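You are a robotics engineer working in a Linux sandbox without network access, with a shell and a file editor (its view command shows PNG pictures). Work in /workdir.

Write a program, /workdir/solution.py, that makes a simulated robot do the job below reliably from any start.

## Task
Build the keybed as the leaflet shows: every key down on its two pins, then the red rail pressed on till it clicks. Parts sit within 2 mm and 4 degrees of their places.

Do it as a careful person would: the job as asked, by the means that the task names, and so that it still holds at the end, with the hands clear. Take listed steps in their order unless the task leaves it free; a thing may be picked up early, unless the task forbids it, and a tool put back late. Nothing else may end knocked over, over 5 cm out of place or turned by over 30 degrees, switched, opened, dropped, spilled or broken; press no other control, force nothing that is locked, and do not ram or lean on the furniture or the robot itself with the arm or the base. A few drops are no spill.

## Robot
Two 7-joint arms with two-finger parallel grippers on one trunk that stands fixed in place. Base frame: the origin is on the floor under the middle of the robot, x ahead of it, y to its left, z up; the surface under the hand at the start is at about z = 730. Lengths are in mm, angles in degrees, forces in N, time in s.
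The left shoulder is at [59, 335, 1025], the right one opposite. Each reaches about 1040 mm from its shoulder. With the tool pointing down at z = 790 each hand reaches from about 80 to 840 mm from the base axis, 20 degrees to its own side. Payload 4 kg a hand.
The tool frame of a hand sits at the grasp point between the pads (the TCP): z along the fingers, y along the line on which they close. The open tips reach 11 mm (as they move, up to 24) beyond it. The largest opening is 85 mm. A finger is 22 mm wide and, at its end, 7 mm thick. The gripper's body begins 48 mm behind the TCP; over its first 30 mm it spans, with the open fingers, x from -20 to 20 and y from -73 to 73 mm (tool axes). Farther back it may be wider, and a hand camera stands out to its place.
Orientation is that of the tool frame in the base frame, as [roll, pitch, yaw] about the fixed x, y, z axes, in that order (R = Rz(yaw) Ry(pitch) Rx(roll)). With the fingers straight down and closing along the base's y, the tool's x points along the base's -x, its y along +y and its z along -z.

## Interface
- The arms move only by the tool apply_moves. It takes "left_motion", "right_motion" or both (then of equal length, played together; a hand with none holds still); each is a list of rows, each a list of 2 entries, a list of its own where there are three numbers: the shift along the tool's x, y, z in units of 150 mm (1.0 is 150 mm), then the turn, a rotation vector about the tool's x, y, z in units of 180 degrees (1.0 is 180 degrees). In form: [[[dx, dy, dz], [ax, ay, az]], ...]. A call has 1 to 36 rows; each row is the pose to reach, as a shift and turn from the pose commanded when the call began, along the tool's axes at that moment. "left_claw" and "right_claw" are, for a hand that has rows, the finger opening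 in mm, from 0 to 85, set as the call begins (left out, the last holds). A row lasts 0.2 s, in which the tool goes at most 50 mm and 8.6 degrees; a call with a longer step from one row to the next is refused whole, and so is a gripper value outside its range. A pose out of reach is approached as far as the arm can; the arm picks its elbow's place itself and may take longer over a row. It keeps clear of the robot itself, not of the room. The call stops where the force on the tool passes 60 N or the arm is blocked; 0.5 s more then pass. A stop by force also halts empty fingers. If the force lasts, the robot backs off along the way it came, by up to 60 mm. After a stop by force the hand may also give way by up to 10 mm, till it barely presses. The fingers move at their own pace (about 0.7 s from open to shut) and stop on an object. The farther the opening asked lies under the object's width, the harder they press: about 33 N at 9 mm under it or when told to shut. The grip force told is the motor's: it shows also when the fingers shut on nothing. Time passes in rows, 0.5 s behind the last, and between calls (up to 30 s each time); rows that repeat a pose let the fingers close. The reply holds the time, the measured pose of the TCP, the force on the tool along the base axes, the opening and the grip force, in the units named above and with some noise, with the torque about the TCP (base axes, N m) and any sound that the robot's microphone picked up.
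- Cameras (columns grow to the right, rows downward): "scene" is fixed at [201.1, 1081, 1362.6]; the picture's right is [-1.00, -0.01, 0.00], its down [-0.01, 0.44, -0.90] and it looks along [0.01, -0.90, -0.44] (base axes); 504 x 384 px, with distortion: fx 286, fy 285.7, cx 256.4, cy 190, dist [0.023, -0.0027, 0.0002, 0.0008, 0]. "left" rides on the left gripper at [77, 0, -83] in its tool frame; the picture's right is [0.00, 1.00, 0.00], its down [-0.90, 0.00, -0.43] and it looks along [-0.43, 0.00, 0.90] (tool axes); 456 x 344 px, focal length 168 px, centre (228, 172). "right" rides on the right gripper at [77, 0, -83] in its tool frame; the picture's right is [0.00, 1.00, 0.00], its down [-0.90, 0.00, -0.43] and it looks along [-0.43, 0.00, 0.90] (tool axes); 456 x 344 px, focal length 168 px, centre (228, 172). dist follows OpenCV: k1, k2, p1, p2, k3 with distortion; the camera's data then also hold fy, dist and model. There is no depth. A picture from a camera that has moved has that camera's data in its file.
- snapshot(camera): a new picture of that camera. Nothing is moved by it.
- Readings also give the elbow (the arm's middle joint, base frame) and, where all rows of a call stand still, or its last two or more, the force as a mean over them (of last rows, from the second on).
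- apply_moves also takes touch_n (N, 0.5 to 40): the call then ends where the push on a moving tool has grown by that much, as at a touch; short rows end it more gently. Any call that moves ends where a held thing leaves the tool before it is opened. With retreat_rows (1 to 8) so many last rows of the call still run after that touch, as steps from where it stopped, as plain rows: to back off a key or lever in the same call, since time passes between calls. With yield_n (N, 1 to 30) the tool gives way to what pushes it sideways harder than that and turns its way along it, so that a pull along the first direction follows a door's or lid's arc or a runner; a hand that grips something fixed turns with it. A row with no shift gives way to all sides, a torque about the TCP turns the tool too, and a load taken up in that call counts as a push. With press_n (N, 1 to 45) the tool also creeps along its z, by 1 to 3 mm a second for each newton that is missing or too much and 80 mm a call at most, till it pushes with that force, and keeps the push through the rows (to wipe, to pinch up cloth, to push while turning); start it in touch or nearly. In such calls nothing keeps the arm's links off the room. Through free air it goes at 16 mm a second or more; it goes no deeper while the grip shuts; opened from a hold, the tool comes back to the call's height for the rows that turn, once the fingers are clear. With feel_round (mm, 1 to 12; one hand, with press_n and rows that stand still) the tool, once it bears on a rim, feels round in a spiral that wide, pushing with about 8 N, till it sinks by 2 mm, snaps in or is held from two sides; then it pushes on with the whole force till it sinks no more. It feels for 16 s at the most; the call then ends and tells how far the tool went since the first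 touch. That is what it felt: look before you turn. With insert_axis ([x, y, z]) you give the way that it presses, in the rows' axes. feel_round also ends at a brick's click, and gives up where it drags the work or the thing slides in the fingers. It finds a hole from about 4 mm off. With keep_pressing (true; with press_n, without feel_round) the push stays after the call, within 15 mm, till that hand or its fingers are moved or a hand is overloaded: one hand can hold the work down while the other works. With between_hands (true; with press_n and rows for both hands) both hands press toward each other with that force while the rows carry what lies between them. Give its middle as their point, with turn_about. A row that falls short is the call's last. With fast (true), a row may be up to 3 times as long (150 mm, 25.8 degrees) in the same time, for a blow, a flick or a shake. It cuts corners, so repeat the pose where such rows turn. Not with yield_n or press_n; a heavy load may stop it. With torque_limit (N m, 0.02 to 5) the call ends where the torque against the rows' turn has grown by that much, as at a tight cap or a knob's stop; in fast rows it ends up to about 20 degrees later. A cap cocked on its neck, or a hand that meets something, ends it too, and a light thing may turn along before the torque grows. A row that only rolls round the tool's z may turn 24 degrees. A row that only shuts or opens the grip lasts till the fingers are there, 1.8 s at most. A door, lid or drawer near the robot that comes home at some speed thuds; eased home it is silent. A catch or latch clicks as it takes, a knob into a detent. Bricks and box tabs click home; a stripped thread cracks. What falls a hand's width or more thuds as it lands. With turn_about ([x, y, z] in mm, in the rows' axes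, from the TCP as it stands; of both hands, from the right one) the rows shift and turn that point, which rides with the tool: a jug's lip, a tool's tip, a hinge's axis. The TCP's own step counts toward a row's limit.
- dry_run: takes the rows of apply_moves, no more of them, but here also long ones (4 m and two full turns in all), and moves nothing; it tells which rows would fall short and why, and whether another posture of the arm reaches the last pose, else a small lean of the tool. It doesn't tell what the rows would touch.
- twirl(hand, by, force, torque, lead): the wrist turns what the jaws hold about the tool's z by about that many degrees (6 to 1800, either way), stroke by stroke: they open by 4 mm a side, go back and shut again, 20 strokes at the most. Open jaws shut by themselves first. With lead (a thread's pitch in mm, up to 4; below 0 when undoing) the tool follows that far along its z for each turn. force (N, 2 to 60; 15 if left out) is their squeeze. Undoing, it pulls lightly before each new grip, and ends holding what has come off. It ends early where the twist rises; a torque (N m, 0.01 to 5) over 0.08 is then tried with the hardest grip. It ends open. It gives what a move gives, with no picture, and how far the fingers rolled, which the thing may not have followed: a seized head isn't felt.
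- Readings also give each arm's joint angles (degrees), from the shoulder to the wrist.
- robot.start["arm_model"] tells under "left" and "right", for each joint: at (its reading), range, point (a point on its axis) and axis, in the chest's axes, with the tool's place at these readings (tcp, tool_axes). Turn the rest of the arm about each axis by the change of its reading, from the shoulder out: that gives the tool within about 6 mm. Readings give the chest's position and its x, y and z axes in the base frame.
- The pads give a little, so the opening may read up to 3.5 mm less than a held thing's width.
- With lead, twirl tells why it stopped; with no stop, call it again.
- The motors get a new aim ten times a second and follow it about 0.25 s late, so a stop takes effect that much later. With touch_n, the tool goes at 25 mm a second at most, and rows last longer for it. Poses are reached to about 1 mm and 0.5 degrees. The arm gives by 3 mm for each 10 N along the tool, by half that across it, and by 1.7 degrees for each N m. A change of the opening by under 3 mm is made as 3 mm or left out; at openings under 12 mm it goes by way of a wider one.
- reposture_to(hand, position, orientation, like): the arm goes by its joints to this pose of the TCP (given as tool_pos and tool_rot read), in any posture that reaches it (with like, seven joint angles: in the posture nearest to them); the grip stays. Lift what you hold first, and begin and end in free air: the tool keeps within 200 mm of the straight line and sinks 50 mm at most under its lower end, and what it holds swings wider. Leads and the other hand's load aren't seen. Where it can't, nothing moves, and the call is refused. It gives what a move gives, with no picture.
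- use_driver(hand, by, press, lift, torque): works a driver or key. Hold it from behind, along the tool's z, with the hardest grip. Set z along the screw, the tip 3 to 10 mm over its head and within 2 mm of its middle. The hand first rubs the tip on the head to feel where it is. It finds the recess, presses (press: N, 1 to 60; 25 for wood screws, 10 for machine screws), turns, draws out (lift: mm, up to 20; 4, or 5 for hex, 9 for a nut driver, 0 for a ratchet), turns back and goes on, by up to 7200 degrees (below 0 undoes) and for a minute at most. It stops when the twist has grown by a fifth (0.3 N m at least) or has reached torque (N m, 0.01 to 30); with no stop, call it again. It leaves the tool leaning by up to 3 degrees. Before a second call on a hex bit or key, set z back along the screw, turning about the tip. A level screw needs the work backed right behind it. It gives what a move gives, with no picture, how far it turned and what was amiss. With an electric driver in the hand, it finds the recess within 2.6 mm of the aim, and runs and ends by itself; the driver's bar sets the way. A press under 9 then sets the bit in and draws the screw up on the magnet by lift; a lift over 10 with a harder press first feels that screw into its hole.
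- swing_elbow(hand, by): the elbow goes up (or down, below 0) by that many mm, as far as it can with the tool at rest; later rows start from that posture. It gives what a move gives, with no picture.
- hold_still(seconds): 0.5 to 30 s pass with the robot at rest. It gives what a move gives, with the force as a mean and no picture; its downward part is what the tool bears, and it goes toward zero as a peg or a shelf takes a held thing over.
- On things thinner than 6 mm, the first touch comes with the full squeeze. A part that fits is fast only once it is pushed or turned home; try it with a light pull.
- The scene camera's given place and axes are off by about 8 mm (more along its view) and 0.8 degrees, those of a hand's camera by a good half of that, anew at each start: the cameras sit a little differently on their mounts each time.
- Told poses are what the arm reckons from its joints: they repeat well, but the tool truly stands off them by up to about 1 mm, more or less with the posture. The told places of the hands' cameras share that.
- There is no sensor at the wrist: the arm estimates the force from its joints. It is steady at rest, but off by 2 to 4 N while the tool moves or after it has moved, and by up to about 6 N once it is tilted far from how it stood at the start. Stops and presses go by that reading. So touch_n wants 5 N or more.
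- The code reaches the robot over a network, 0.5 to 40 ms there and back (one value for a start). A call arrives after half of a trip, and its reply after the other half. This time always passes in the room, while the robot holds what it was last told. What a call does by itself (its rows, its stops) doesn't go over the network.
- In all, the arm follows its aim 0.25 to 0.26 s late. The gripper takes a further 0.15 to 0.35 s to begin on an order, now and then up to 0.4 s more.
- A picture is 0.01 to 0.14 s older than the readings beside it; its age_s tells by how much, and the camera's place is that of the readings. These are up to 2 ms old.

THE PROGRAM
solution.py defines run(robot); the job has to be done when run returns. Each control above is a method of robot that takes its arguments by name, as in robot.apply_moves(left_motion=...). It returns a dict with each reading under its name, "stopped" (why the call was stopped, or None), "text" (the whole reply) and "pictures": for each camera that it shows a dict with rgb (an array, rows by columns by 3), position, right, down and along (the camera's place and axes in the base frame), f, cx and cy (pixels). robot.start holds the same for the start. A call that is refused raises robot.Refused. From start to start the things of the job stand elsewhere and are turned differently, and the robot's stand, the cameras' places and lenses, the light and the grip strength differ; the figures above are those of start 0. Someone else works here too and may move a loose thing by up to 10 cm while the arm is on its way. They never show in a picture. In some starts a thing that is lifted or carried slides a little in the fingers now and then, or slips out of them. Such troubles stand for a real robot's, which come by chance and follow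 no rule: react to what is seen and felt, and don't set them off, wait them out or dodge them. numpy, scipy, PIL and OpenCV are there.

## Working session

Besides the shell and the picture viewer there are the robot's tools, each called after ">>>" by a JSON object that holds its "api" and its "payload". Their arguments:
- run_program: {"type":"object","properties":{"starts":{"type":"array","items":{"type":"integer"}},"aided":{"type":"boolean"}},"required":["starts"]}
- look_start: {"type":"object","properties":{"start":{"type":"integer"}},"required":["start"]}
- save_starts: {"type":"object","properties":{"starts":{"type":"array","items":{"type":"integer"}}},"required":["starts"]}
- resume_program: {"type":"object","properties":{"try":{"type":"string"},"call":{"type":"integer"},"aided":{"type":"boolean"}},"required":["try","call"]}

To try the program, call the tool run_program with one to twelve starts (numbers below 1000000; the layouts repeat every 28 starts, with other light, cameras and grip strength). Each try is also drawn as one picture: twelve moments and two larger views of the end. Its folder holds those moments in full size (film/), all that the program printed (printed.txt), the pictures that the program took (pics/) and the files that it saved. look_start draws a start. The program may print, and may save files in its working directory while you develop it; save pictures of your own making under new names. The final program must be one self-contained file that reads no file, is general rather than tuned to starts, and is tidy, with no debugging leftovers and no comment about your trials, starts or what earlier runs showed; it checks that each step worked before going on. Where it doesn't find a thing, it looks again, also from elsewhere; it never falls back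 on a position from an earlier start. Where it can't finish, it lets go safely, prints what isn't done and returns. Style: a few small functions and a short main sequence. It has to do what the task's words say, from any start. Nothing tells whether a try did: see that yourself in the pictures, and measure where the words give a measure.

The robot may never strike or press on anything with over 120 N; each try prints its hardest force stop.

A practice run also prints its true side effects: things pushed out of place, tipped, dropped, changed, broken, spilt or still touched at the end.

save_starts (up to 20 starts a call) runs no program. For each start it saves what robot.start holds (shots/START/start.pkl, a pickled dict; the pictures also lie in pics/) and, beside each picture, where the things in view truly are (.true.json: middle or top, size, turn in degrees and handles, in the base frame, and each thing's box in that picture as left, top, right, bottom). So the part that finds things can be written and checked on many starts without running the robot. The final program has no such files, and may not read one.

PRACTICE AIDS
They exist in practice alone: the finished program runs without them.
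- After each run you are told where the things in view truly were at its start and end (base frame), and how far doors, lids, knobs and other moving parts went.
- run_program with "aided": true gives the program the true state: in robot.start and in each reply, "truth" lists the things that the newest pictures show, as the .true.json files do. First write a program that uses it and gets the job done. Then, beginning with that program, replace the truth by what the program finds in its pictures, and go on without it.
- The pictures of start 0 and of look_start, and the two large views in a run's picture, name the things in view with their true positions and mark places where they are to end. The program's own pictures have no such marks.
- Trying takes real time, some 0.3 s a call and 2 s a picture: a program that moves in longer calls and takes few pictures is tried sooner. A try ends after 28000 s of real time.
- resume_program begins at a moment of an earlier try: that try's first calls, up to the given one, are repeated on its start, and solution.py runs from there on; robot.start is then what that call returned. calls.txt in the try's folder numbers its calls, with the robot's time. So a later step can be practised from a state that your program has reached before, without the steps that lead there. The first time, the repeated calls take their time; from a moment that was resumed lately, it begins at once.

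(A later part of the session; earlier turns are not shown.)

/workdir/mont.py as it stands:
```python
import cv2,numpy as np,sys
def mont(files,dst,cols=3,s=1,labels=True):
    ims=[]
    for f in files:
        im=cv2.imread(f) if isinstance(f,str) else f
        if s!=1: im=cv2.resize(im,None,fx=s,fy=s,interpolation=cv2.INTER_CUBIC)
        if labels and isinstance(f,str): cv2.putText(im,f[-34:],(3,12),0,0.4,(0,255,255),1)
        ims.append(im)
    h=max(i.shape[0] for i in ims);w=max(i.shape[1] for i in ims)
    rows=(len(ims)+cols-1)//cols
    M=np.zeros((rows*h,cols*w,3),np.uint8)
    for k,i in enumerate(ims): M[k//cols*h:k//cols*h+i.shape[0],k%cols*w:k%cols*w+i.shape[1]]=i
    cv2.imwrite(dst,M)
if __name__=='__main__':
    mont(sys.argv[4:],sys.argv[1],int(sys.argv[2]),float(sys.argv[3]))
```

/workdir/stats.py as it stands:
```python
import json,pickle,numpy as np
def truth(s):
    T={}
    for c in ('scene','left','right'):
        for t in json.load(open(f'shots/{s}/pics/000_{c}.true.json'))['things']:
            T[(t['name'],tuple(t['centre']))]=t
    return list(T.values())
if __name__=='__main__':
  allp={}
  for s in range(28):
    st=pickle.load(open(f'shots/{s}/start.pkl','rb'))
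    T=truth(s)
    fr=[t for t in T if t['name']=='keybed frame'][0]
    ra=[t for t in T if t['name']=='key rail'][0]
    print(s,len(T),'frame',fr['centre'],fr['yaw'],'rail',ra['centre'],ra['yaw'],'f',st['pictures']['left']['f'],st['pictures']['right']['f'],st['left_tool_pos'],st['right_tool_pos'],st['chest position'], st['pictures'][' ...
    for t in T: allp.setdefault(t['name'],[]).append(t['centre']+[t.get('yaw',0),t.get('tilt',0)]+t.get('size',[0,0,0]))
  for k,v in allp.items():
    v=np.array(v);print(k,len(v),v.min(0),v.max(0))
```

```bash
cd /workdir; ls; ls src runs; cat src/a_base.py src/b_shapes.py
```

```text
a.txt
fitframe.py
fitkeys.py
framefit.pkl
geo.py
harness.py
keyfit.pkl
lay.py
lib0.py
mont.py
old
ortho.py
pics
rect.py
rect2.py
runs
shots
solution.py
src
start0
stats.py
t1.py
t2.py
t3.py
t4.py
t5.py
t6.py
t7.py
t8.py
up.py
v
runs:
003_start2
004_start0
005_start0
006_start25
007_start25
008_start0
009_start28
010_start29
010_start30
010_start33
010_start37
010_start38
010_start39
010_start42
010_start44
010_start46
010_start49
010_start52
010_start55

src:
a_base.py
b_shapes.py
c_vision.py
collect.py
stub.py
import itertools

import cv2
import numpy as np
from numpy.linalg import inv, norm
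from scipy.optimize import linear_sum_assignment
from scipy.spatial.transform import Rotation

TABLE = 730.0
TOOL = np.diag([-1.0, 1, -1, 1])


def pose(x=0, y=0, z=0, yaw=0, lean=0, roll=0):
    T = np.eye(4)
    T[:3, :3] = Rotation.from_euler("ZYX", [yaw, -lean, roll], degrees=True).as_matrix()
    T[:3, 3] = x, y, z
    return T


def coords(T):
    return np.r_[T[:3, 3], Rotation.from_matrix(T[:3, :3]).as_euler("ZYX", degrees=True) * [1, -1, 1]]


def apply(T, points):
    return np.asarray(points, float) @ T[:3, :3].T + T[:3, 3]


def wrap(angle):
    return (angle + 180) % 360 - 180


# ---------------------------------------------------------------- shapes
# A shape is a list of boxes (x0, x1, y0, y1, z0, z1) in mm: x from front to back, y to the left, z up.

def both_sides(*boxes):
    return [side for x0, x1, y0, y1, z0, z1 in boxes
            for side in ((x0, x1, y0, y1, z0, z1), (x0, x1, -y1, -y0, z0, z1))]


def white_key(offset, width):
    y0, y1 = offset - width / 2, offset + width / 2
    return [(-20, 47.5, y0, y1, 0, 17), (-67.5, -20, -11.15, 11.15, 0, 17), (47.5, 67.5, y0, y1, 0, 10)]


def gripper(opening):
    pad, tip = opening / 2, -24 + 13 * (opening / 85) ** 2.5
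    return np.reshape(both_sides((-12, 12, pad - 0.5, pad + 11, tip - 2, tip + 42), (-20, 20, 0, 80, 50, 100),
                                 (-20, 20, pad + 1, pad + 36, tip + 34, 90)), (-1, 3, 2))


def outer_edges(boxes, spacing):
    """Points along a shape's outer edges: the point, the edge's direction and the way into the shape."""
    found = []
    for box, axis, inward in itertools.product(boxes, range(3), itertools.product((1, -1), repeat=2)):
        along, inward = np.eye(3)[axis], np.insert(inward, axis, 0)
        middle = box.mean(1) - inward * np.ptp(box, axis=1) / 2
        count = int((np.ptp(box[axis]) - 2) / spacing)
        line = middle + np.outer(np.arange(count) - (count - 1) / 2, spacing * along)
        filled = sum(distance(boxes, line + np.insert(nudge, axis, 0)) < 0
                     for nudge in itertools.product((-0.05, 0.05), repeat=2))
        found += [(point, along, inward) for point in line[filled == 1]]
    return np.array(found)


def distance(boxes, points):
    """From each point to the nearest box; below zero inside one."""
    out = np.maximum(boxes[..., 0] - points[:, None], points[:, None] - boxes[..., 1])
    return (norm(np.maximum(out, 0), axis=2) + np.minimum(out.max(2), 0)).min(1)


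def hidden(boxes, points, eye):
    """Which of the points have a box between them and the eye."""
    ray = eye - points + 1e-9
    t0, t1 = ((boxes[..., i] + inset - points[:, None]) / ray[:, None] for i, inset in enumerate((0.03, -0.03)))
    enter, leave = np.minimum(t0, t1).max(2), np.maximum(t0, t1).min(2)
    return ((leave > enter) & (leave > 0) & (enter < 1)).any(1)


class Shape:
    """The first box is the one that is gripped; the first `marks` boxes show the colour that is looked for."""

    def __init__(self, name, colour, boxes, seat=None, marks=3, spacing=2.0):
        self.name, self.colour, self.seat = name, colour, seat
        self.boxes = np.reshape(boxes, (-1, 3, 2)).astype(float)
        self.marks = self.boxes[:marks]
        self.edges = outer_edges(self.boxes, spacing)
        self.edges = self.edges[self.edges[:, 0, 2] > {"white": 9, "tan": 9}.get(colour, 0)]
        if colour == "white":
            self.edges = self.edges[self.edges[:, 2, 2] < 0]
        grid = np.mgrid[-114:115:3, -114:115:3, 5:6].reshape(3, -1).T
        self.footprint = np.vstack([grid[distance(self.boxes, grid) < 0], self.edges[:, 0]])
        self.radius, self.top = norm(self.footprint[:, :2], axis=1).max(), self.boxes[0, 2, 1]
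        self.middle, self.width = self.boxes[0, 1].mean(), np.ptp(self.boxes[0, 1])


TAILS = {"C3": (4.7, 12.9), "D": (0, 12.9), "E": (-4.7, 12.9), "F": (5.04, 12.23),
         "G": (1.68, 12.23), "A": (-1.68, 12.23), "B": (-5.04, 12.23), "C4": (0, 22.3)}
WHITES = [Shape(name + " key", "white", white_key(*tail), pose(3.8, 23.5 * (3.5 - i), 13))
          for i, (name, tail) in enumerate(TAILS.items())]
BLACK = Shape("black key", "black", [(-43, 23, -5.95, 5.95, 0.7, 17), (23, 43, -5.95, 5.95, 0.7, 10),
                                     (-37.4, 22, -4.75, 4.75, 17, 28)])
BLACK_SEATS = [pose(28.3, y, 13) for y in (72.85, 44.65, 3.36, -23.5, -50.36)]
RAIL = Shape("rail", "red", [(-112, 112, -12, 12, 0.9, 18)], pose(65.3, 0, 23.5, 90))
FRAME = Shape("frame", "tan", both_sides((-64.5, 77.1, 95.3, 112, 7.5, 23.5), (61.8, 68.8, 100.5, 107.5, 23.5, 31.5))
              + [(x, x + 20, -95.3, 95.3, 7.5, 13) for x in (-50.75, -8.7, 51.25)]
              + [(-79, 79, -112, 112, 0, 7.5)], marks=2, spacing=3)


class Part:
    def __init__(self, shape, place):
        self.shape, self.pose, self.support = shape, place, 0
```

```bash
cd /workdir; cat src/c_vision.py
```

```text
# ---------------------------------------------------------------- seeing

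def twist(x):
    T = np.eye(4)
    T[:3, :3], T[:3, 3] = Rotation.from_rotvec(x[3:], degrees=True).as_matrix(), x[:3]
    return T


class View:
    """A picture from a hand's camera, with the hand's pose when it was taken."""

    def __init__(self, arm, picture):
        self.arm, self.hand = arm, arm.hand
        self.image = cv2.GaussianBlur(picture["rgb"].astype("f4"), (0, 0), 0.5)
        soft = cv2.GaussianBlur(self.image, (0, 0), 0.8)
        self.slope = np.stack(np.gradient(soft, axis=(1, 0)), axis=3) / (2 + 0.06 * soft.mean(2))[..., None, None]
        self.f, self.centre = picture["f"], np.array([picture["cx"], picture["cy"]]) - 0.5
        height, width = self.image.shape[:2]
        pixels = np.dstack(np.meshgrid(np.arange(0.5, width, 2), np.arange(0.5, height, 2))).reshape(-1, 2)
        rays = apply(arm.eye, 300 * np.c_[(pixels - self.centre) / self.f, np.ones(len(pixels))])
        fingers = hidden(gripper(arm.opening), rays, arm.eye[:3, 3])
        self.free = np.pad(cv2.resize(1 - fingers.reshape(height // 2, -1).astype("f4"), (width, height))[3:-3, 3:-3], 3)

    @property
    def camera(self):
        return self.hand @ self.arm.eye

    def project(self, points):
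        """Pixels of points in the camera's axes, and which of them show."""
        uv = points[..., :2] / np.maximum(points[..., 2:], 1) * self.f + self.centre
        return uv, (self.at(self.free, uv) > 0.9) & (points[..., 2] > 15)

    @staticmethod
    def at(image, uv):
        return image[(uv[..., 1] + 0.5).astype(int).clip(0, image.shape[0] - 1),
                     (uv[..., 0] + 0.5).astype(int).clip(0, image.shape[1] - 1)]

    def edges(self, uv, normal, reach, rise):
        """For each pixel, the offset along its normal to the likeliest edge, and a weight for that edge.

        With rise, only edges count where it gets brighter that way."""
        steps = np.arange(-reach - 1.5, reach + 1.51, 0.5)
        beside = (normal[:, ::-1] * [1, -1])[:, None] * np.array([[-1], [0], [1]])
        grid = (uv[:, None] + normal[:, None] * steps[:, None])[:, :, None] + beside[:, None]
        profile = cv2.remap(self.image, grid.reshape(len(uv), -1, 2).astype("f4"), None, cv2.INTER_CUBIC,
                            borderMode=cv2.BORDER_REPLICATE).reshape(len(uv), -1, 3, 3).mean(2)
        change, steps = profile[:, 2:] - profile[:, :-2], steps[2:-2]
        slope = norm(change, axis=2) * (rise * change.sum(2) >= 0)
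        before, at, after = slope[:, :-2], slope[:, 1:-1], slope[:, 2:]
        peak = at * (at >= before) * (at >= after)
        best = np.arange(len(uv)), (peak * np.exp(-0.85 * (steps / reach) ** 2)).argmax(1)
        finer = 0.25 * (before - after) / np.minimum(before - 2 * at + after, -1e-6)
        return steps[best[1]] + finer[best].clip(-0.25, 0.25), peak[best] / (peak[best] + 2 + 0.06 * profile.mean((1, 2)))


def outline(view, part, others):
    """The part's edge points that should stand out in a view: in its own axes, their directions, pixels and normals."""
    shape, to_camera = part.shape, inv(view.camera) @ part.pose
    eye = inv(to_camera)[:3, 3]
    uv, shown = view.project(apply(to_camera, shape.edges[:, 0]))
    for other in [part] + [p for p in others if p is not part and norm((p.pose - part.pose)[:3, 3]) < 150]:
        there = inv(other.pose) @ part.pose
        shown[shown] = ~hidden(other.shape.boxes, apply(there, shape.edges[shown, 0]), apply(there, eye))
    uv, (points, along, inward) = uv[shown], shape.edges[shown].transpose(1, 0, 2)
    tangent, inside = (view.project(apply(to_camera, points + 0.1 * d))[0] - uv for d in (along, inward * [1, 1, 0]))
    tangent /= norm(tangent, axis=1, keepdims=True) + 1e-12
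    normal = tangent[:, ::-1] * [-1, 1]
    normal[np.sum(normal * inside, axis=1) < 0] *= -1
    clear = slice(None)
    if shape.colour == "black":
        aside = np.cross(along, points - eye)
        aside *= 0.3 / (norm(aside, axis=1, keepdims=True) + 1e-9)
        clear = ~np.all([hidden(shape.boxes, 2 * (points + s * aside) - eye, eye) for s in (-1, 1)], axis=0)
    elif shape.colour != "white":
        across, lengthwise = (abs(d @ uv.T - np.sum(d * uv, axis=1, keepdims=True)) for d in (normal, tangent))
        clear = ~((across > 0.4) & (across < 2.5) & (lengthwise < 2)).any(1)
    return points[clear], along[clear], uv[clear], normal[clear]


def sightings(part, views, others):
    for view in views:
        if norm((view.camera - part.pose)[:3, 3]) < 450:
            seen = outline(view, part, others)
            if len(seen[0]) > 15:
                yield view, *seen


def scan(part, views, others, moves):
    """Moves the part by that one of the moves which lays most of its outline on edges."""
    score = np.zeros(len(moves))
    for view, points, along, _, normal in sightings(part, views, others):
        use = (along[:, 0] == 0) | (np.arange(len(points)) % 2 == 0)
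        to_camera = inv(view.camera) @ part.pose @ moves
        uv, shown = view.project(points[use] @ to_camera[:, :3, :3].transpose(0, 2, 1) + to_camera[:, None, :3, 3])
        change = np.einsum("mncd,nd->mnc", view.at(view.slope, uv), normal[use].astype("f4"))
        strength = norm(change, axis=2) * ((change.sum(2) > 0) | (part.shape.colour != "white"))
        score += np.where(shown, strength / (strength + 1.5), 0.2).sum(1)
    part.pose = part.pose @ moves[np.argmax((score + 1) * (1 - 0.002 * norm(moves[:, :3, 3], axis=1)))]


def support(part, views, others=()):
    """The share of the part's outline on which the pictures do show an edge; ends count as much as sides."""
    hits, counts = np.zeros(2), np.array([6.0, 1.5]) * len(views)
    for view, _, along, uv, normal in sightings(part, views, others):
        offset, weight = view.edges(uv, normal, 2, part.shape.colour == "white")
        hits += np.bincount(along[:, 0] == 0, weight * np.exp(-(offset / 0.7) ** 2), 2)
        counts += np.bincount(along[:, 0] == 0, minlength=2)
    return np.mean(hits / counts)


LYING = (30, 30, 0.05, 0.02, 0.02, 20)
NEARBY = np.array([pose(x, y, 0, yaw) for x in np.arange(-20, 21, 2.5) for y in range(-8, 9, 2) for yaw in range(-12, 13, 3)])


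def fit(play, views, others, reaches=(2.5, 2, 1.5)):
    """Moves parts (and the arms' cameras) till the outlines lie on the pictures' edges.

    play tells for each of them how far it may be off: mm along, then degrees about its x, y and z."""
    names = {thing: "eye" if isinstance(thing, Arm) else "pose" for thing in play}
    start = {thing: getattr(thing, names[thing]) for thing in play}
    slot = {thing: slice(6 * i, 6 * i + 6) for i, thing in enumerate(play)}
    prior = np.concatenate(list(play.values())) ** -2.0
    x = np.zeros(len(prior))
    for reach in reaches:
        rows = [np.zeros((0, len(x) + 2))]
        for part in (thing for thing in play if names[thing] == "pose"):
            for view, points, _, uv, normal in sightings(part, views, others):
                offset, weight = view.edges(uv, normal, reach, part.shape.colour == "white")
                to_camera = inv(view.camera) @ part.pose
                seen = apply(to_camera, points)
                pull = view.f / seen[:, 2:] * np.c_[normal, -np.sum(normal * seen[:, :2], axis=1) / seen[:, 2]]
                own = pull @ to_camera[:3, :3]
                row = np.c_[np.zeros((len(points), len(x))), offset, weight]
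                row[:, slot[part]] = np.c_[own, np.radians(np.cross(points, own))]
                if view.arm in play:
                    row[:, slot[view.arm]] = -np.c_[pull, np.radians(np.cross(seen, pull))]
                rows.append(row)
        rows = np.vstack(rows)
        J, offset, weight, step = rows[:, :-2], rows[:, -2], rows[:, -1], np.zeros(len(x))
        for scale in np.linspace(reach / 2, reach / 5, 6):
            w = (weight / 0.5) ** 2 / (1 + ((offset - J @ step) / scale) ** 2) ** 1.5
            step = np.linalg.solve(J.T @ (J * w[:, None]) + np.diag(prior), J.T @ (w * offset) - prior * x)
        x += step
        for thing in play:
            setattr(thing, names[thing], start[thing] @ twist(x[slot[thing]]))


GRID = 2.0
MAP_X, MAP_Y = np.arange(260, 960, GRID), np.arange(-640, 640, GRID)
COLOURS = {"white": lambda r, g, b: np.minimum(np.minimum(r, g), b),
           "black": lambda r, g, b: -np.maximum(np.maximum(r, g), b),
           "red": lambda r, g, b: r - np.maximum(g, b),
           "green": lambda r, g, b: g - np.maximum(r, b),
           "tan": lambda r, g, b: np.minimum(r, g) - b}


def colour_map(views, colour, height):
    """From above, how much more than elsewhere most views show a colour at a height over the table."""
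    points = np.dstack(np.meshgrid(MAP_X, MAP_Y, TABLE + height, indexing="ij"))
    layers = []
    for view in views:
        seen = apply(inv(view.camera), points)
        uv, shown = view.project(seen)
        rgb = cv2.remap(view.image, uv.astype("f4"), None, cv2.INTER_LINEAR)
        shown &= norm(seen, axis=2) < 1.8 * (view.camera[2, 3] - TABLE)
        layers.append(np.where(shown, COLOURS[colour](*cv2.split(np.log(rgb + 12))), np.nan))
    count = np.isfinite(layers).sum(0)
    middle = np.take_along_axis(np.sort(layers, axis=0), (count[None] - (colour != "black")) // 2, 0)[0]
    return np.where(count > 1, middle - np.nanmedian(middle), np.nan)


def slopes(image):
    return np.dstack(np.gradient(cv2.GaussianBlur(image.astype("f4"), (0, 0), 0.8)))


def guesses(shapes, views):
    """Parts of these shapes wherever their outline from above matches the colour map, the best first."""
    colour = shapes[0].colour
    shown = colour_map(views, colour, 8 if colour == "black" else shapes[0].top).clip(-0.2)
    field = slopes(shown)
    field = np.nan_to_num(np.dstack([field / (norm(field, axis=2, keepdims=True) + 0.03), (2 * shown).clip(0, 1)]))
    span = int(abs(shapes[0].marks[:, :2]).max() * 1.25 / GRID) + 3
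    grid = np.mgrid[-span:span + 1, -span:span + 1].transpose(1, 2, 0) * GRID
    best, which = np.zeros(shown.shape, "f4"), np.zeros(shown.shape, int)
    tries = list(itertools.product(shapes, range(0, 360 if colour in ("white", "tan") else 180, 4)))
    for i, (shape, yaw) in enumerate(tries):
        points = grid.reshape(-1, 2) @ pose(yaw=yaw)[:2, :2]
        inside = np.clip(0.5 - distance(shape.marks[:, :2], points) / GRID, 0, 1).reshape(grid.shape[:2])
        rim = slopes(inside)
        stencil = np.dstack([rim / norm(rim, axis=2).sum(), inside / inside.sum()])
        dx, dy, filled = (cv2.filter2D(field[..., k], -1, stencil[..., k]) for k in range(3))
        match = (dx + dy) * filled
        which[match > best] = i
        best = np.maximum(best, match)
    peaks = np.argwhere((best == cv2.dilate(best, np.ones((7, 7)))) & (best > 0.1))
    for i, j in sorted(peaks, key=lambda peak: -best[tuple(peak)]):
        shape, yaw = tries[which[i, j]]
        yield Part(shape, pose(MAP_X[i], MAP_Y[j], TABLE, yaw))


def gap(part, other):
    if norm((part.pose - other.pose)[:2, 3]) > part.shape.radius + other.shape.radius + 30:
        return 30
    points = apply(inv(other.pose) @ part.pose, part.shape.footprint)
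    return distance(other.shape.boxes[:, :2], points[:, :2]).min()


def apart(parts, count, taken=()):
    """The first parts that overlap neither each other nor the taken ones."""
    kept = []
    for part in parts:
        if len(kept) == count:
            break
        if all(gap(part, other) > -1 for other in [*taken, *kept]):
            kept.append(part)
    return kept


def refine(part, views, others, moves=NEARBY, play=LYING):
    scan(part, views, others, moves)
    fit({part: play}, views, others)
    part.support = support(part, views, others)
    return part


def search(wanted, views, others):
    """Finds parts of the wanted shapes, which are all of one colour."""
    kinds = list(dict.fromkeys(wanted))
    stencils = [WHITES[i] for i in (0, 1, 2, 7)] if kinds[0] in WHITES else kinds
    clear = (guess for guess in guesses(stencils, views) if all(gap(guess, other) > -1 for other in others))
    clear = list(itertools.islice(clear, 3 if kinds[0] in (FRAME, RAIL) else 25))
    fitted = [refine(Part(guess.shape, guess.pose @ pose(yaw=yaw)), views, others) for yaw in (0, 180)
              for guess in clear]
    places = apart(sorted(fitted, key=lambda part: -part.support), len(wanted) + 1, others)
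    table = [{kind: refine(Part(kind, place.pose), views, others, pose()[None]) for kind in kinds} for place in places]
    scores = np.reshape([row[shape].support for row in table for shape in wanted], (-1, len(wanted)))
    search.scores = scores
    found = [table[i][wanted[j]] for i, j in zip(*linear_sum_assignment(scores, maximize=True))]
    return [part for part in found if part.support > 0.2]
```

```bash
cd /workdir; cat src/collect.py; cat src/stub.py; cat harness.py; cat t7.py
```

```text
import pickle,time
class Arm:
    def __init__(self, robot, side):
        self.robot, self.side = robot, side
        self.sign = 1 if side == "left" else -1
        self.read(robot.start)
        self.aim = coords(self.hand)
        pic = robot.start["pictures"][side]
        camera = np.eye(4)
        camera[:3, :3] = Rotation.from_matrix(np.transpose([pic["right"], pic["down"], pic["along"]])).as_matrix()
        camera[:3, 3] = pic["position"]
        self.eye = inv(self.hand) @ camera
    def read(self, reply):
        roll, pitch, yaw = reply[self.side + "_tool_rot"]
        self.hand = pose(*reply[self.side + "_tool_pos"], yaw, -pitch, roll) @ TOOL
        self.opening = reply[self.side + "_opening"]
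        self.reply=reply
    def move(self, goal, claw=None):
        goal=np.array(goal,float)
        n=int(max(norm((goal-self.aim)[:3])/40,norm((goal-self.aim)[3:])/7.5))+1
        path=list(np.linspace(self.aim,goal,n+1)[1:])+[goal]
        for i in range(0,len(path),22):
            steps=[inv(pose(*self.aim)@TOOL)@pose(*p)@TOOL for p in path[i:i+22]]
            rows=[[(s[:3,3]/150).tolist(),(Rotation.from_matrix(s[:3,:3]).as_rotvec()/np.pi).tolist()] for s in steps]
            self.read(self.robot.apply_moves(**{self.side+'_motion':rows}))
            self.aim=path[i:i+22][-1]
        e=coords(inv(pose(*self.aim))@self.hand)
        if abs(e).max()>1.5 or self.reply['stopped']: print(self.side,goal,e.round(1),self.reply['stopped'],self.reply[self.side+'_joint angles'])
SURVEY=[(560,130,900,0,-10),(700,130,900,0,15),(720,400,900,0,15),(560,400,900,0,-10),(650,260,900,90,0),(480,260,900,180,0),(420,110,900,90,0),(420,400,900,90,0)]
def run(robot):
    L,R=Arm(robot,'left'),Arm(robot,'right');log=[]
    R.move([400,-450,1000,0,0,0])
    for A in (L,R):
        for x,y,z,yaw,lean in SURVEY:
            A.move([x,y*A.sign,z,yaw*A.sign,lean,0])
            pic=robot.snapshot(camera=A.side)['pictures'][A.side]
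            log.append(dict(side=A.side,hand=A.hand,eye=A.eye,opening=A.opening,pic=pic,aim=A.aim,q=A.reply[A.side+'_joint angles']))
        A.move([400,450*A.sign,1000,0,0,0])
    pickle.dump(log,open('log.pkl','wb'))
class Arm: pass
import pickle,sys,time,glob,numpy as np,cv2
from stats import truth
from mont import mont
def load(*names):
    G={}
    exec(compile(''.join(open(f'src/{n}.py').read() for n in names),'core','exec'),G)
    return G
NM={'low c':'C3','high c':'C4'}
def true_parts(G,things):
    out=[]
    for t in things:
        n=t['name'];yaw=t.get('yaw',0)+90
        if n=='keybed frame': sh=G['FRAME']
        elif n=='key rail': sh=G['RAIL'];yaw-=90
        elif n=='black piano key': sh=G['BLACK']
        elif n.endswith('piano key'): k=n[:-10];k=NM.get(k,k.upper());sh=[w for w in G['WHITES'] if w.name==k+' key'][0]
        else: continue
        out.append(G['Part'](sh,G['pose'](*t['centre'][:2],730,yaw)))
    return out
def views_of(G,f,sel=None):
    L=pickle.load(open(f,'rb'));arms={};V=[]
    for l in (L if sel is None else L[sel]):
        if l['side'] not in arms:
            a=G['Arm'].__new__(G['Arm']);a.eye=l['eye'];a.side=l['side'];a.sign=1 if a.side=='left' else -1;arms[l['side']]=a
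        a=arms[l['side']];a.hand=l['hand'];a.opening=l['opening'];V.append(G['View'](a,l['pic']))
    return V,arms
def drawv(G,v,parts,others=(),s=2,mask=True):
    im=v.image.copy()
    if mask: im[...,2]+=40*(1-v.free)
    im=cv2.resize(np.clip(im*1.3,0,255).astype('u1')[...,::-1],None,fx=s,fy=s,interpolation=cv2.INTER_CUBIC)
    for p in parts:
        for u,w in G['outline'](v,p,others)[2]: cv2.circle(im,(int(((u+.5)*s-.5)*16),int(((w+.5)*s-.5)*16)),8,(0,255,255),-1,cv2.LINE_AA,4)
    return im
SURV=sorted(glob.glob('runs/009_*/log.pkl')+glob.glob('runs/010_*/log.pkl'))
def startno(f): return int(f.split('start')[1].split('/')[0])
def calibrated(G,f):
    V,arms=views_of(G,f);P=true_parts(G,truth(startno(f)%28));eyes,poses=pickle.load(open(f.replace('log','cal'),'rb'))
    for s,a in arms.items(): a.eye=eyes[s]
    for p,t in zip(P,poses): p.pose=t
    return V,arms,P
from harness import *
G=load('a_base','b_shapes','stub','c_vision');globals().update(G)
for f in SURV[int(sys.argv[1])::2]:
    V,arms=views_of(G,f);P=true_parts(G,truth(startno(f)%28));t=time.time();eyes,poses=pickle.load(open(f.replace('log','cal'),'rb'))
    line=''
    rough=[]
    for shapes,n in (([FRAME],1),([RAIL],1),([WHITES[i] for i in (0,1,2,7)],8),([BLACK],3)): rough+=apart(guesses(shapes,V),n,rough)
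    line+=''.join('*' if any(p.shape.colour==r.shape.colour and norm((p.pose-r.pose)[:2,3])<14 for p in P) else '-' for r in rough)
    EYE={a:(4,4,4,.6,.6,.6) for a in arms.values()}
    fit({**{p:LYING for p in rough},**EYE},V,rough,(8,6,5,4,3,2,2));t1=time.time()
    line+=str([float(norm(coords(inv(eyes[k])@a.eye)[:3]).round(1)) for k,a in arms.items()])
    found=[]
    for w in ([FRAME],[RAIL],WHITES,[BLACK]*5):
        found+=search(w,V,found);sc=G['search'].scores
        if len(w)>1: line+=' '+str((sc.max(1)*100).astype(int))
    fit({**{p:LYING for p in found},**EYE},V,found)
    bad=[p.shape.name for p in P if not any(q.shape is p.shape and norm((p.pose-q.pose)[:2,3])<3 and abs(wrap((coords(p.pose)[3]-coords(q.pose)[3])*(1+(p.shape is RAIL))))<4 for q in found)]
    print(startno(f),f'{t1-t:.0f}+{time.time()-t1:.0f}s',line,bad,flush=True)
```

View /workdir/start0/pics/000_left.png

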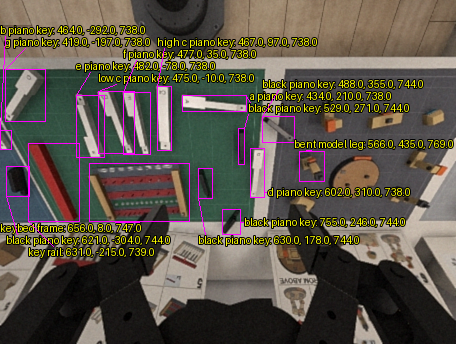

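```bash
cd /workdir; cat stats.py mont.py; ls v shots shots/0 shots/0/pics; python -c "
from stats import truth
for t in truth(0): print(t)"; cat runs/010_start30/printed.txt; ls runs/010_start30 runs/010_start30/*/ | head -60
```

```text
import json,pickle,numpy as np
def truth(s):
    T={}
    for c in ('scene','left','right'):
        for t in json.load(open(f'shots/{s}/pics/000_{c}.true.json'))['things']:
            T[(t['name'],tuple(t['centre']))]=t
    return list(T.values())
if __name__=='__main__':
  allp={}
  for s in range(28):
    st=pickle.load(open(f'shots/{s}/start.pkl','rb'))
    T=truth(s)
    fr=[t for t in T if t['name']=='keybed frame'][0]
    ra=[t for t in T if t['name']=='key rail'][0]
    print(s,len(T),'frame',fr['centre'],fr['yaw'],'rail',ra['centre'],ra['yaw'],'f',st['pictures']['left']['f'],st['pictures']['right']['f'],st['left_tool_pos'],st['right_tool_pos'],st['chest position'], st['pictures']['left']['rgb'].shape)
    for t in T: allp.setdefault(t['name'],[]).append(t['centre']+[t.get('yaw',0),t.get('tilt',0)]+t.get('size',[0,0,0]))
  for k,v in allp.items():
    v=np.array(v);print(k,len(v),v.min(0),v.max(0))
import cv2,numpy as np,sys
def mont(files,dst,cols=3,s=1,labels=True):
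    ims=[]
    for f in files:
        im=cv2.imread(f) if isinstance(f,str) else f
        if s!=1: im=cv2.resize(im,None,fx=s,fy=s,interpolation=cv2.INTER_CUBIC)
        if labels and isinstance(f,str): cv2.putText(im,f[-34:],(3,12),0,0.4,(0,255,255),1)
        ims.append(im)
    h=max(i.shape[0] for i in ims);w=max(i.shape[1] for i in ims)
    rows=(len(ims)+cols-1)//cols
    M=np.zeros((rows*h,cols*w,3),np.uint8)
    for k,i in enumerate(ims): M[k//cols*h:k//cols*h+i.shape[0],k%cols*w:k%cols*w+i.shape[1]]=i
    cv2.imwrite(dst,M)
if __name__=='__main__':
    mont(sys.argv[4:],sys.argv[1],int(sys.argv[2]),float(sys.argv[3]))
shots:
0
1
10
11
12
13
14
15
16
17
18
19
2
20
21
22
23
24
25
26
27
3
4
5
6
7
8
9

shots/0:
pics
start.pkl

shots/0/pics:
000_left.json
000_left.png
000_left.true.json
000_right.json
000_right.png
000_right.true.json
000_scene.json
000_scene.png
000_scene.true.json

v:
a.png
b.png
c.png
{'name': 'keybed frame', 'centre': [656.0, 8.0, 747.0], 'size': [224.0, 158.0, 34.0], 'yaw': -86.0, 'tilt': 0, 'foot_top_z': [730.0, 764.0], 'box': [233, 174, 318, 226]}
{'name': 'low c piano key', 'centre': [475.0, -10.0, 738.0], 'size': [22.0, 135.0, 17.0], 'yaw': -84.0, 'tilt': 0, 'foot_top_z': [730.0, 747.0], 'box': [269, 110, 280, 165]}
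{'name': 'black piano key', 'centre': [529.0, 271.0, 744.0], 'size': [12.0, 86.0, 28.0], 'yaw': -87.0, 'tilt': 0, 'foot_top_z': [730.0, 758.0], 'box': [370, 144, 394, 176]}
{'name': 'd piano key', 'centre': [602.0, 310.0, 738.0], 'size': [22.0, 135.0, 17.0], 'yaw': -92.0, 'tilt': 0, 'foot_top_z': [730.0, 747.0], 'box': [370, 162, 402, 206]}
{'name': 'black piano key', 'centre': [621.0, -304.0, 744.0], 'size': [12.0, 86.0, 28.0], 'yaw': -107.0, 'tilt': 0, 'foot_top_z': [730.0, 758.0], 'box': [158, 175, 169, 201]}
{'name': 'e piano key', 'centre': [482.0, -78.0, 738.0], 'size': [22.0, 135.0, 17.0], 'yaw': 90.0, 'tilt': 0, 'foot_top_z': [730.0, 747.0], 'box': [240, 113, 252, 168]}
{'name': 'f piano key', 'centre': [477.0, 35.0, 738.0], 'size': [22.0, 135.0, 17.0], 'yaw': -90.0, 'tilt': 0, 'foot_top_z': [730.0, 747.0], 'box': [286, 111, 303, 166]}
{'name': 'black piano key', 'centre': [630.0, 178.0, 744.0], 'size': [12.0, 86.0, 28.0], 'yaw': -78.0, 'tilt': 0, 'foot_top_z': [730.0, 758.0], 'box': [329, 179, 340, 206]}
{'name': 'g piano key', 'centre': [419.0, -197.0, 738.0], 'size': [22.0, 135.0, 17.0], 'yaw': -141.0, 'tilt': 0, 'foot_top_z': [730.0, 747.0], 'box': [175, 91, 221, 136]}
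{'name': 'black piano key', 'centre': [755.0, 246.0, 744.0], 'size': [12.0, 86.0, 28.0], 'yaw': 59.0, 'tilt': 0, 'foot_top_z': [730.0, 758.0], 'box': [340, 216, 357, 235]}
{'name': 'a piano key', 'centre': [434.0, 210.0, 738.0], 'size': [22.0, 135.0, 17.0], 'yaw': -6.0, 'tilt': 0, 'foot_top_z': [730.0, 747.0], 'box': [339, 114, 399, 129]}
{'name': 'black piano key', 'centre': [488.0, 355.0, 744.0], 'size': [12.0, 86.0, 28.0], 'yaw': -35.0, 'tilt': 0, 'foot_top_z': [730.0, 758.0], 'box': [406, 133, 436, 157]}
{'name': 'b piano key', 'centre': [464.0, -292.0, 738.0], 'size': [22.0, 135.0, 17.0], 'yaw': -87.0, 'tilt': 0, 'foot_top_z': [730.0, 747.0], 'box': [146, 104, 166, 160]}
{'name': 'high c piano key', 'centre': [467.0, 97.0, 738.0], 'size': [22.0, 135.0, 17.0], 'yaw': -97.0, 'tilt': 0, 'foot_top_z': [730.0, 747.0], 'box': [304, 106, 336, 163]}
{'name': 'key rail', 'centre': [631.0, -215.0, 739.0], 'size': [224.0, 24.0, 18.0], 'yaw': -1.0, 'tilt': 0, 'foot_top_z': [730.0, 748.0], 'box': [187, 155, 202, 225]}
{'name': 'bent model leg', 'centre': [566.0, 435.0, 769.0], 'size': [24.0, 44.0, 79.0], 'yaw': -70.0, 'tilt': 0, 'foot_top_z': [730.0, 809.0], 'box': [428, 164, 456, 192]}
runs/010_start30:
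cal.pkl
calls.txt
film
film.png
log.pkl
pics
printed.txt
solution.py

runs/010_start30/film/:
00_0s.png
01_5s.png
02_12s.png
03_12s.png
04_19s.png
05_25s.png
06_32s.png
07_37s.png
08_44s.png
09_44s.png
10_50s.png
11_50s.png

runs/010_start30/pics/:
000_left.json
000_left.png
000_right.json
000_right.png
000_scene.json
000_scene.png
003_left.json
003_left.png
006_left.json
006_left.png
008_left.json
008_left.png
010_left.json
010_left.png
013_left.json
013_left.png
015_left.json
015_left.png
018_left.json
018_left.png
020_left.json
020_left.png
024_right.json
024_right.png
026_right.json
026_right.png
029_right.json
029_right.png
031_right.json
031_right.png
034_right.json
034_right.png
036_right.json
036_right.png
039_right.json
```

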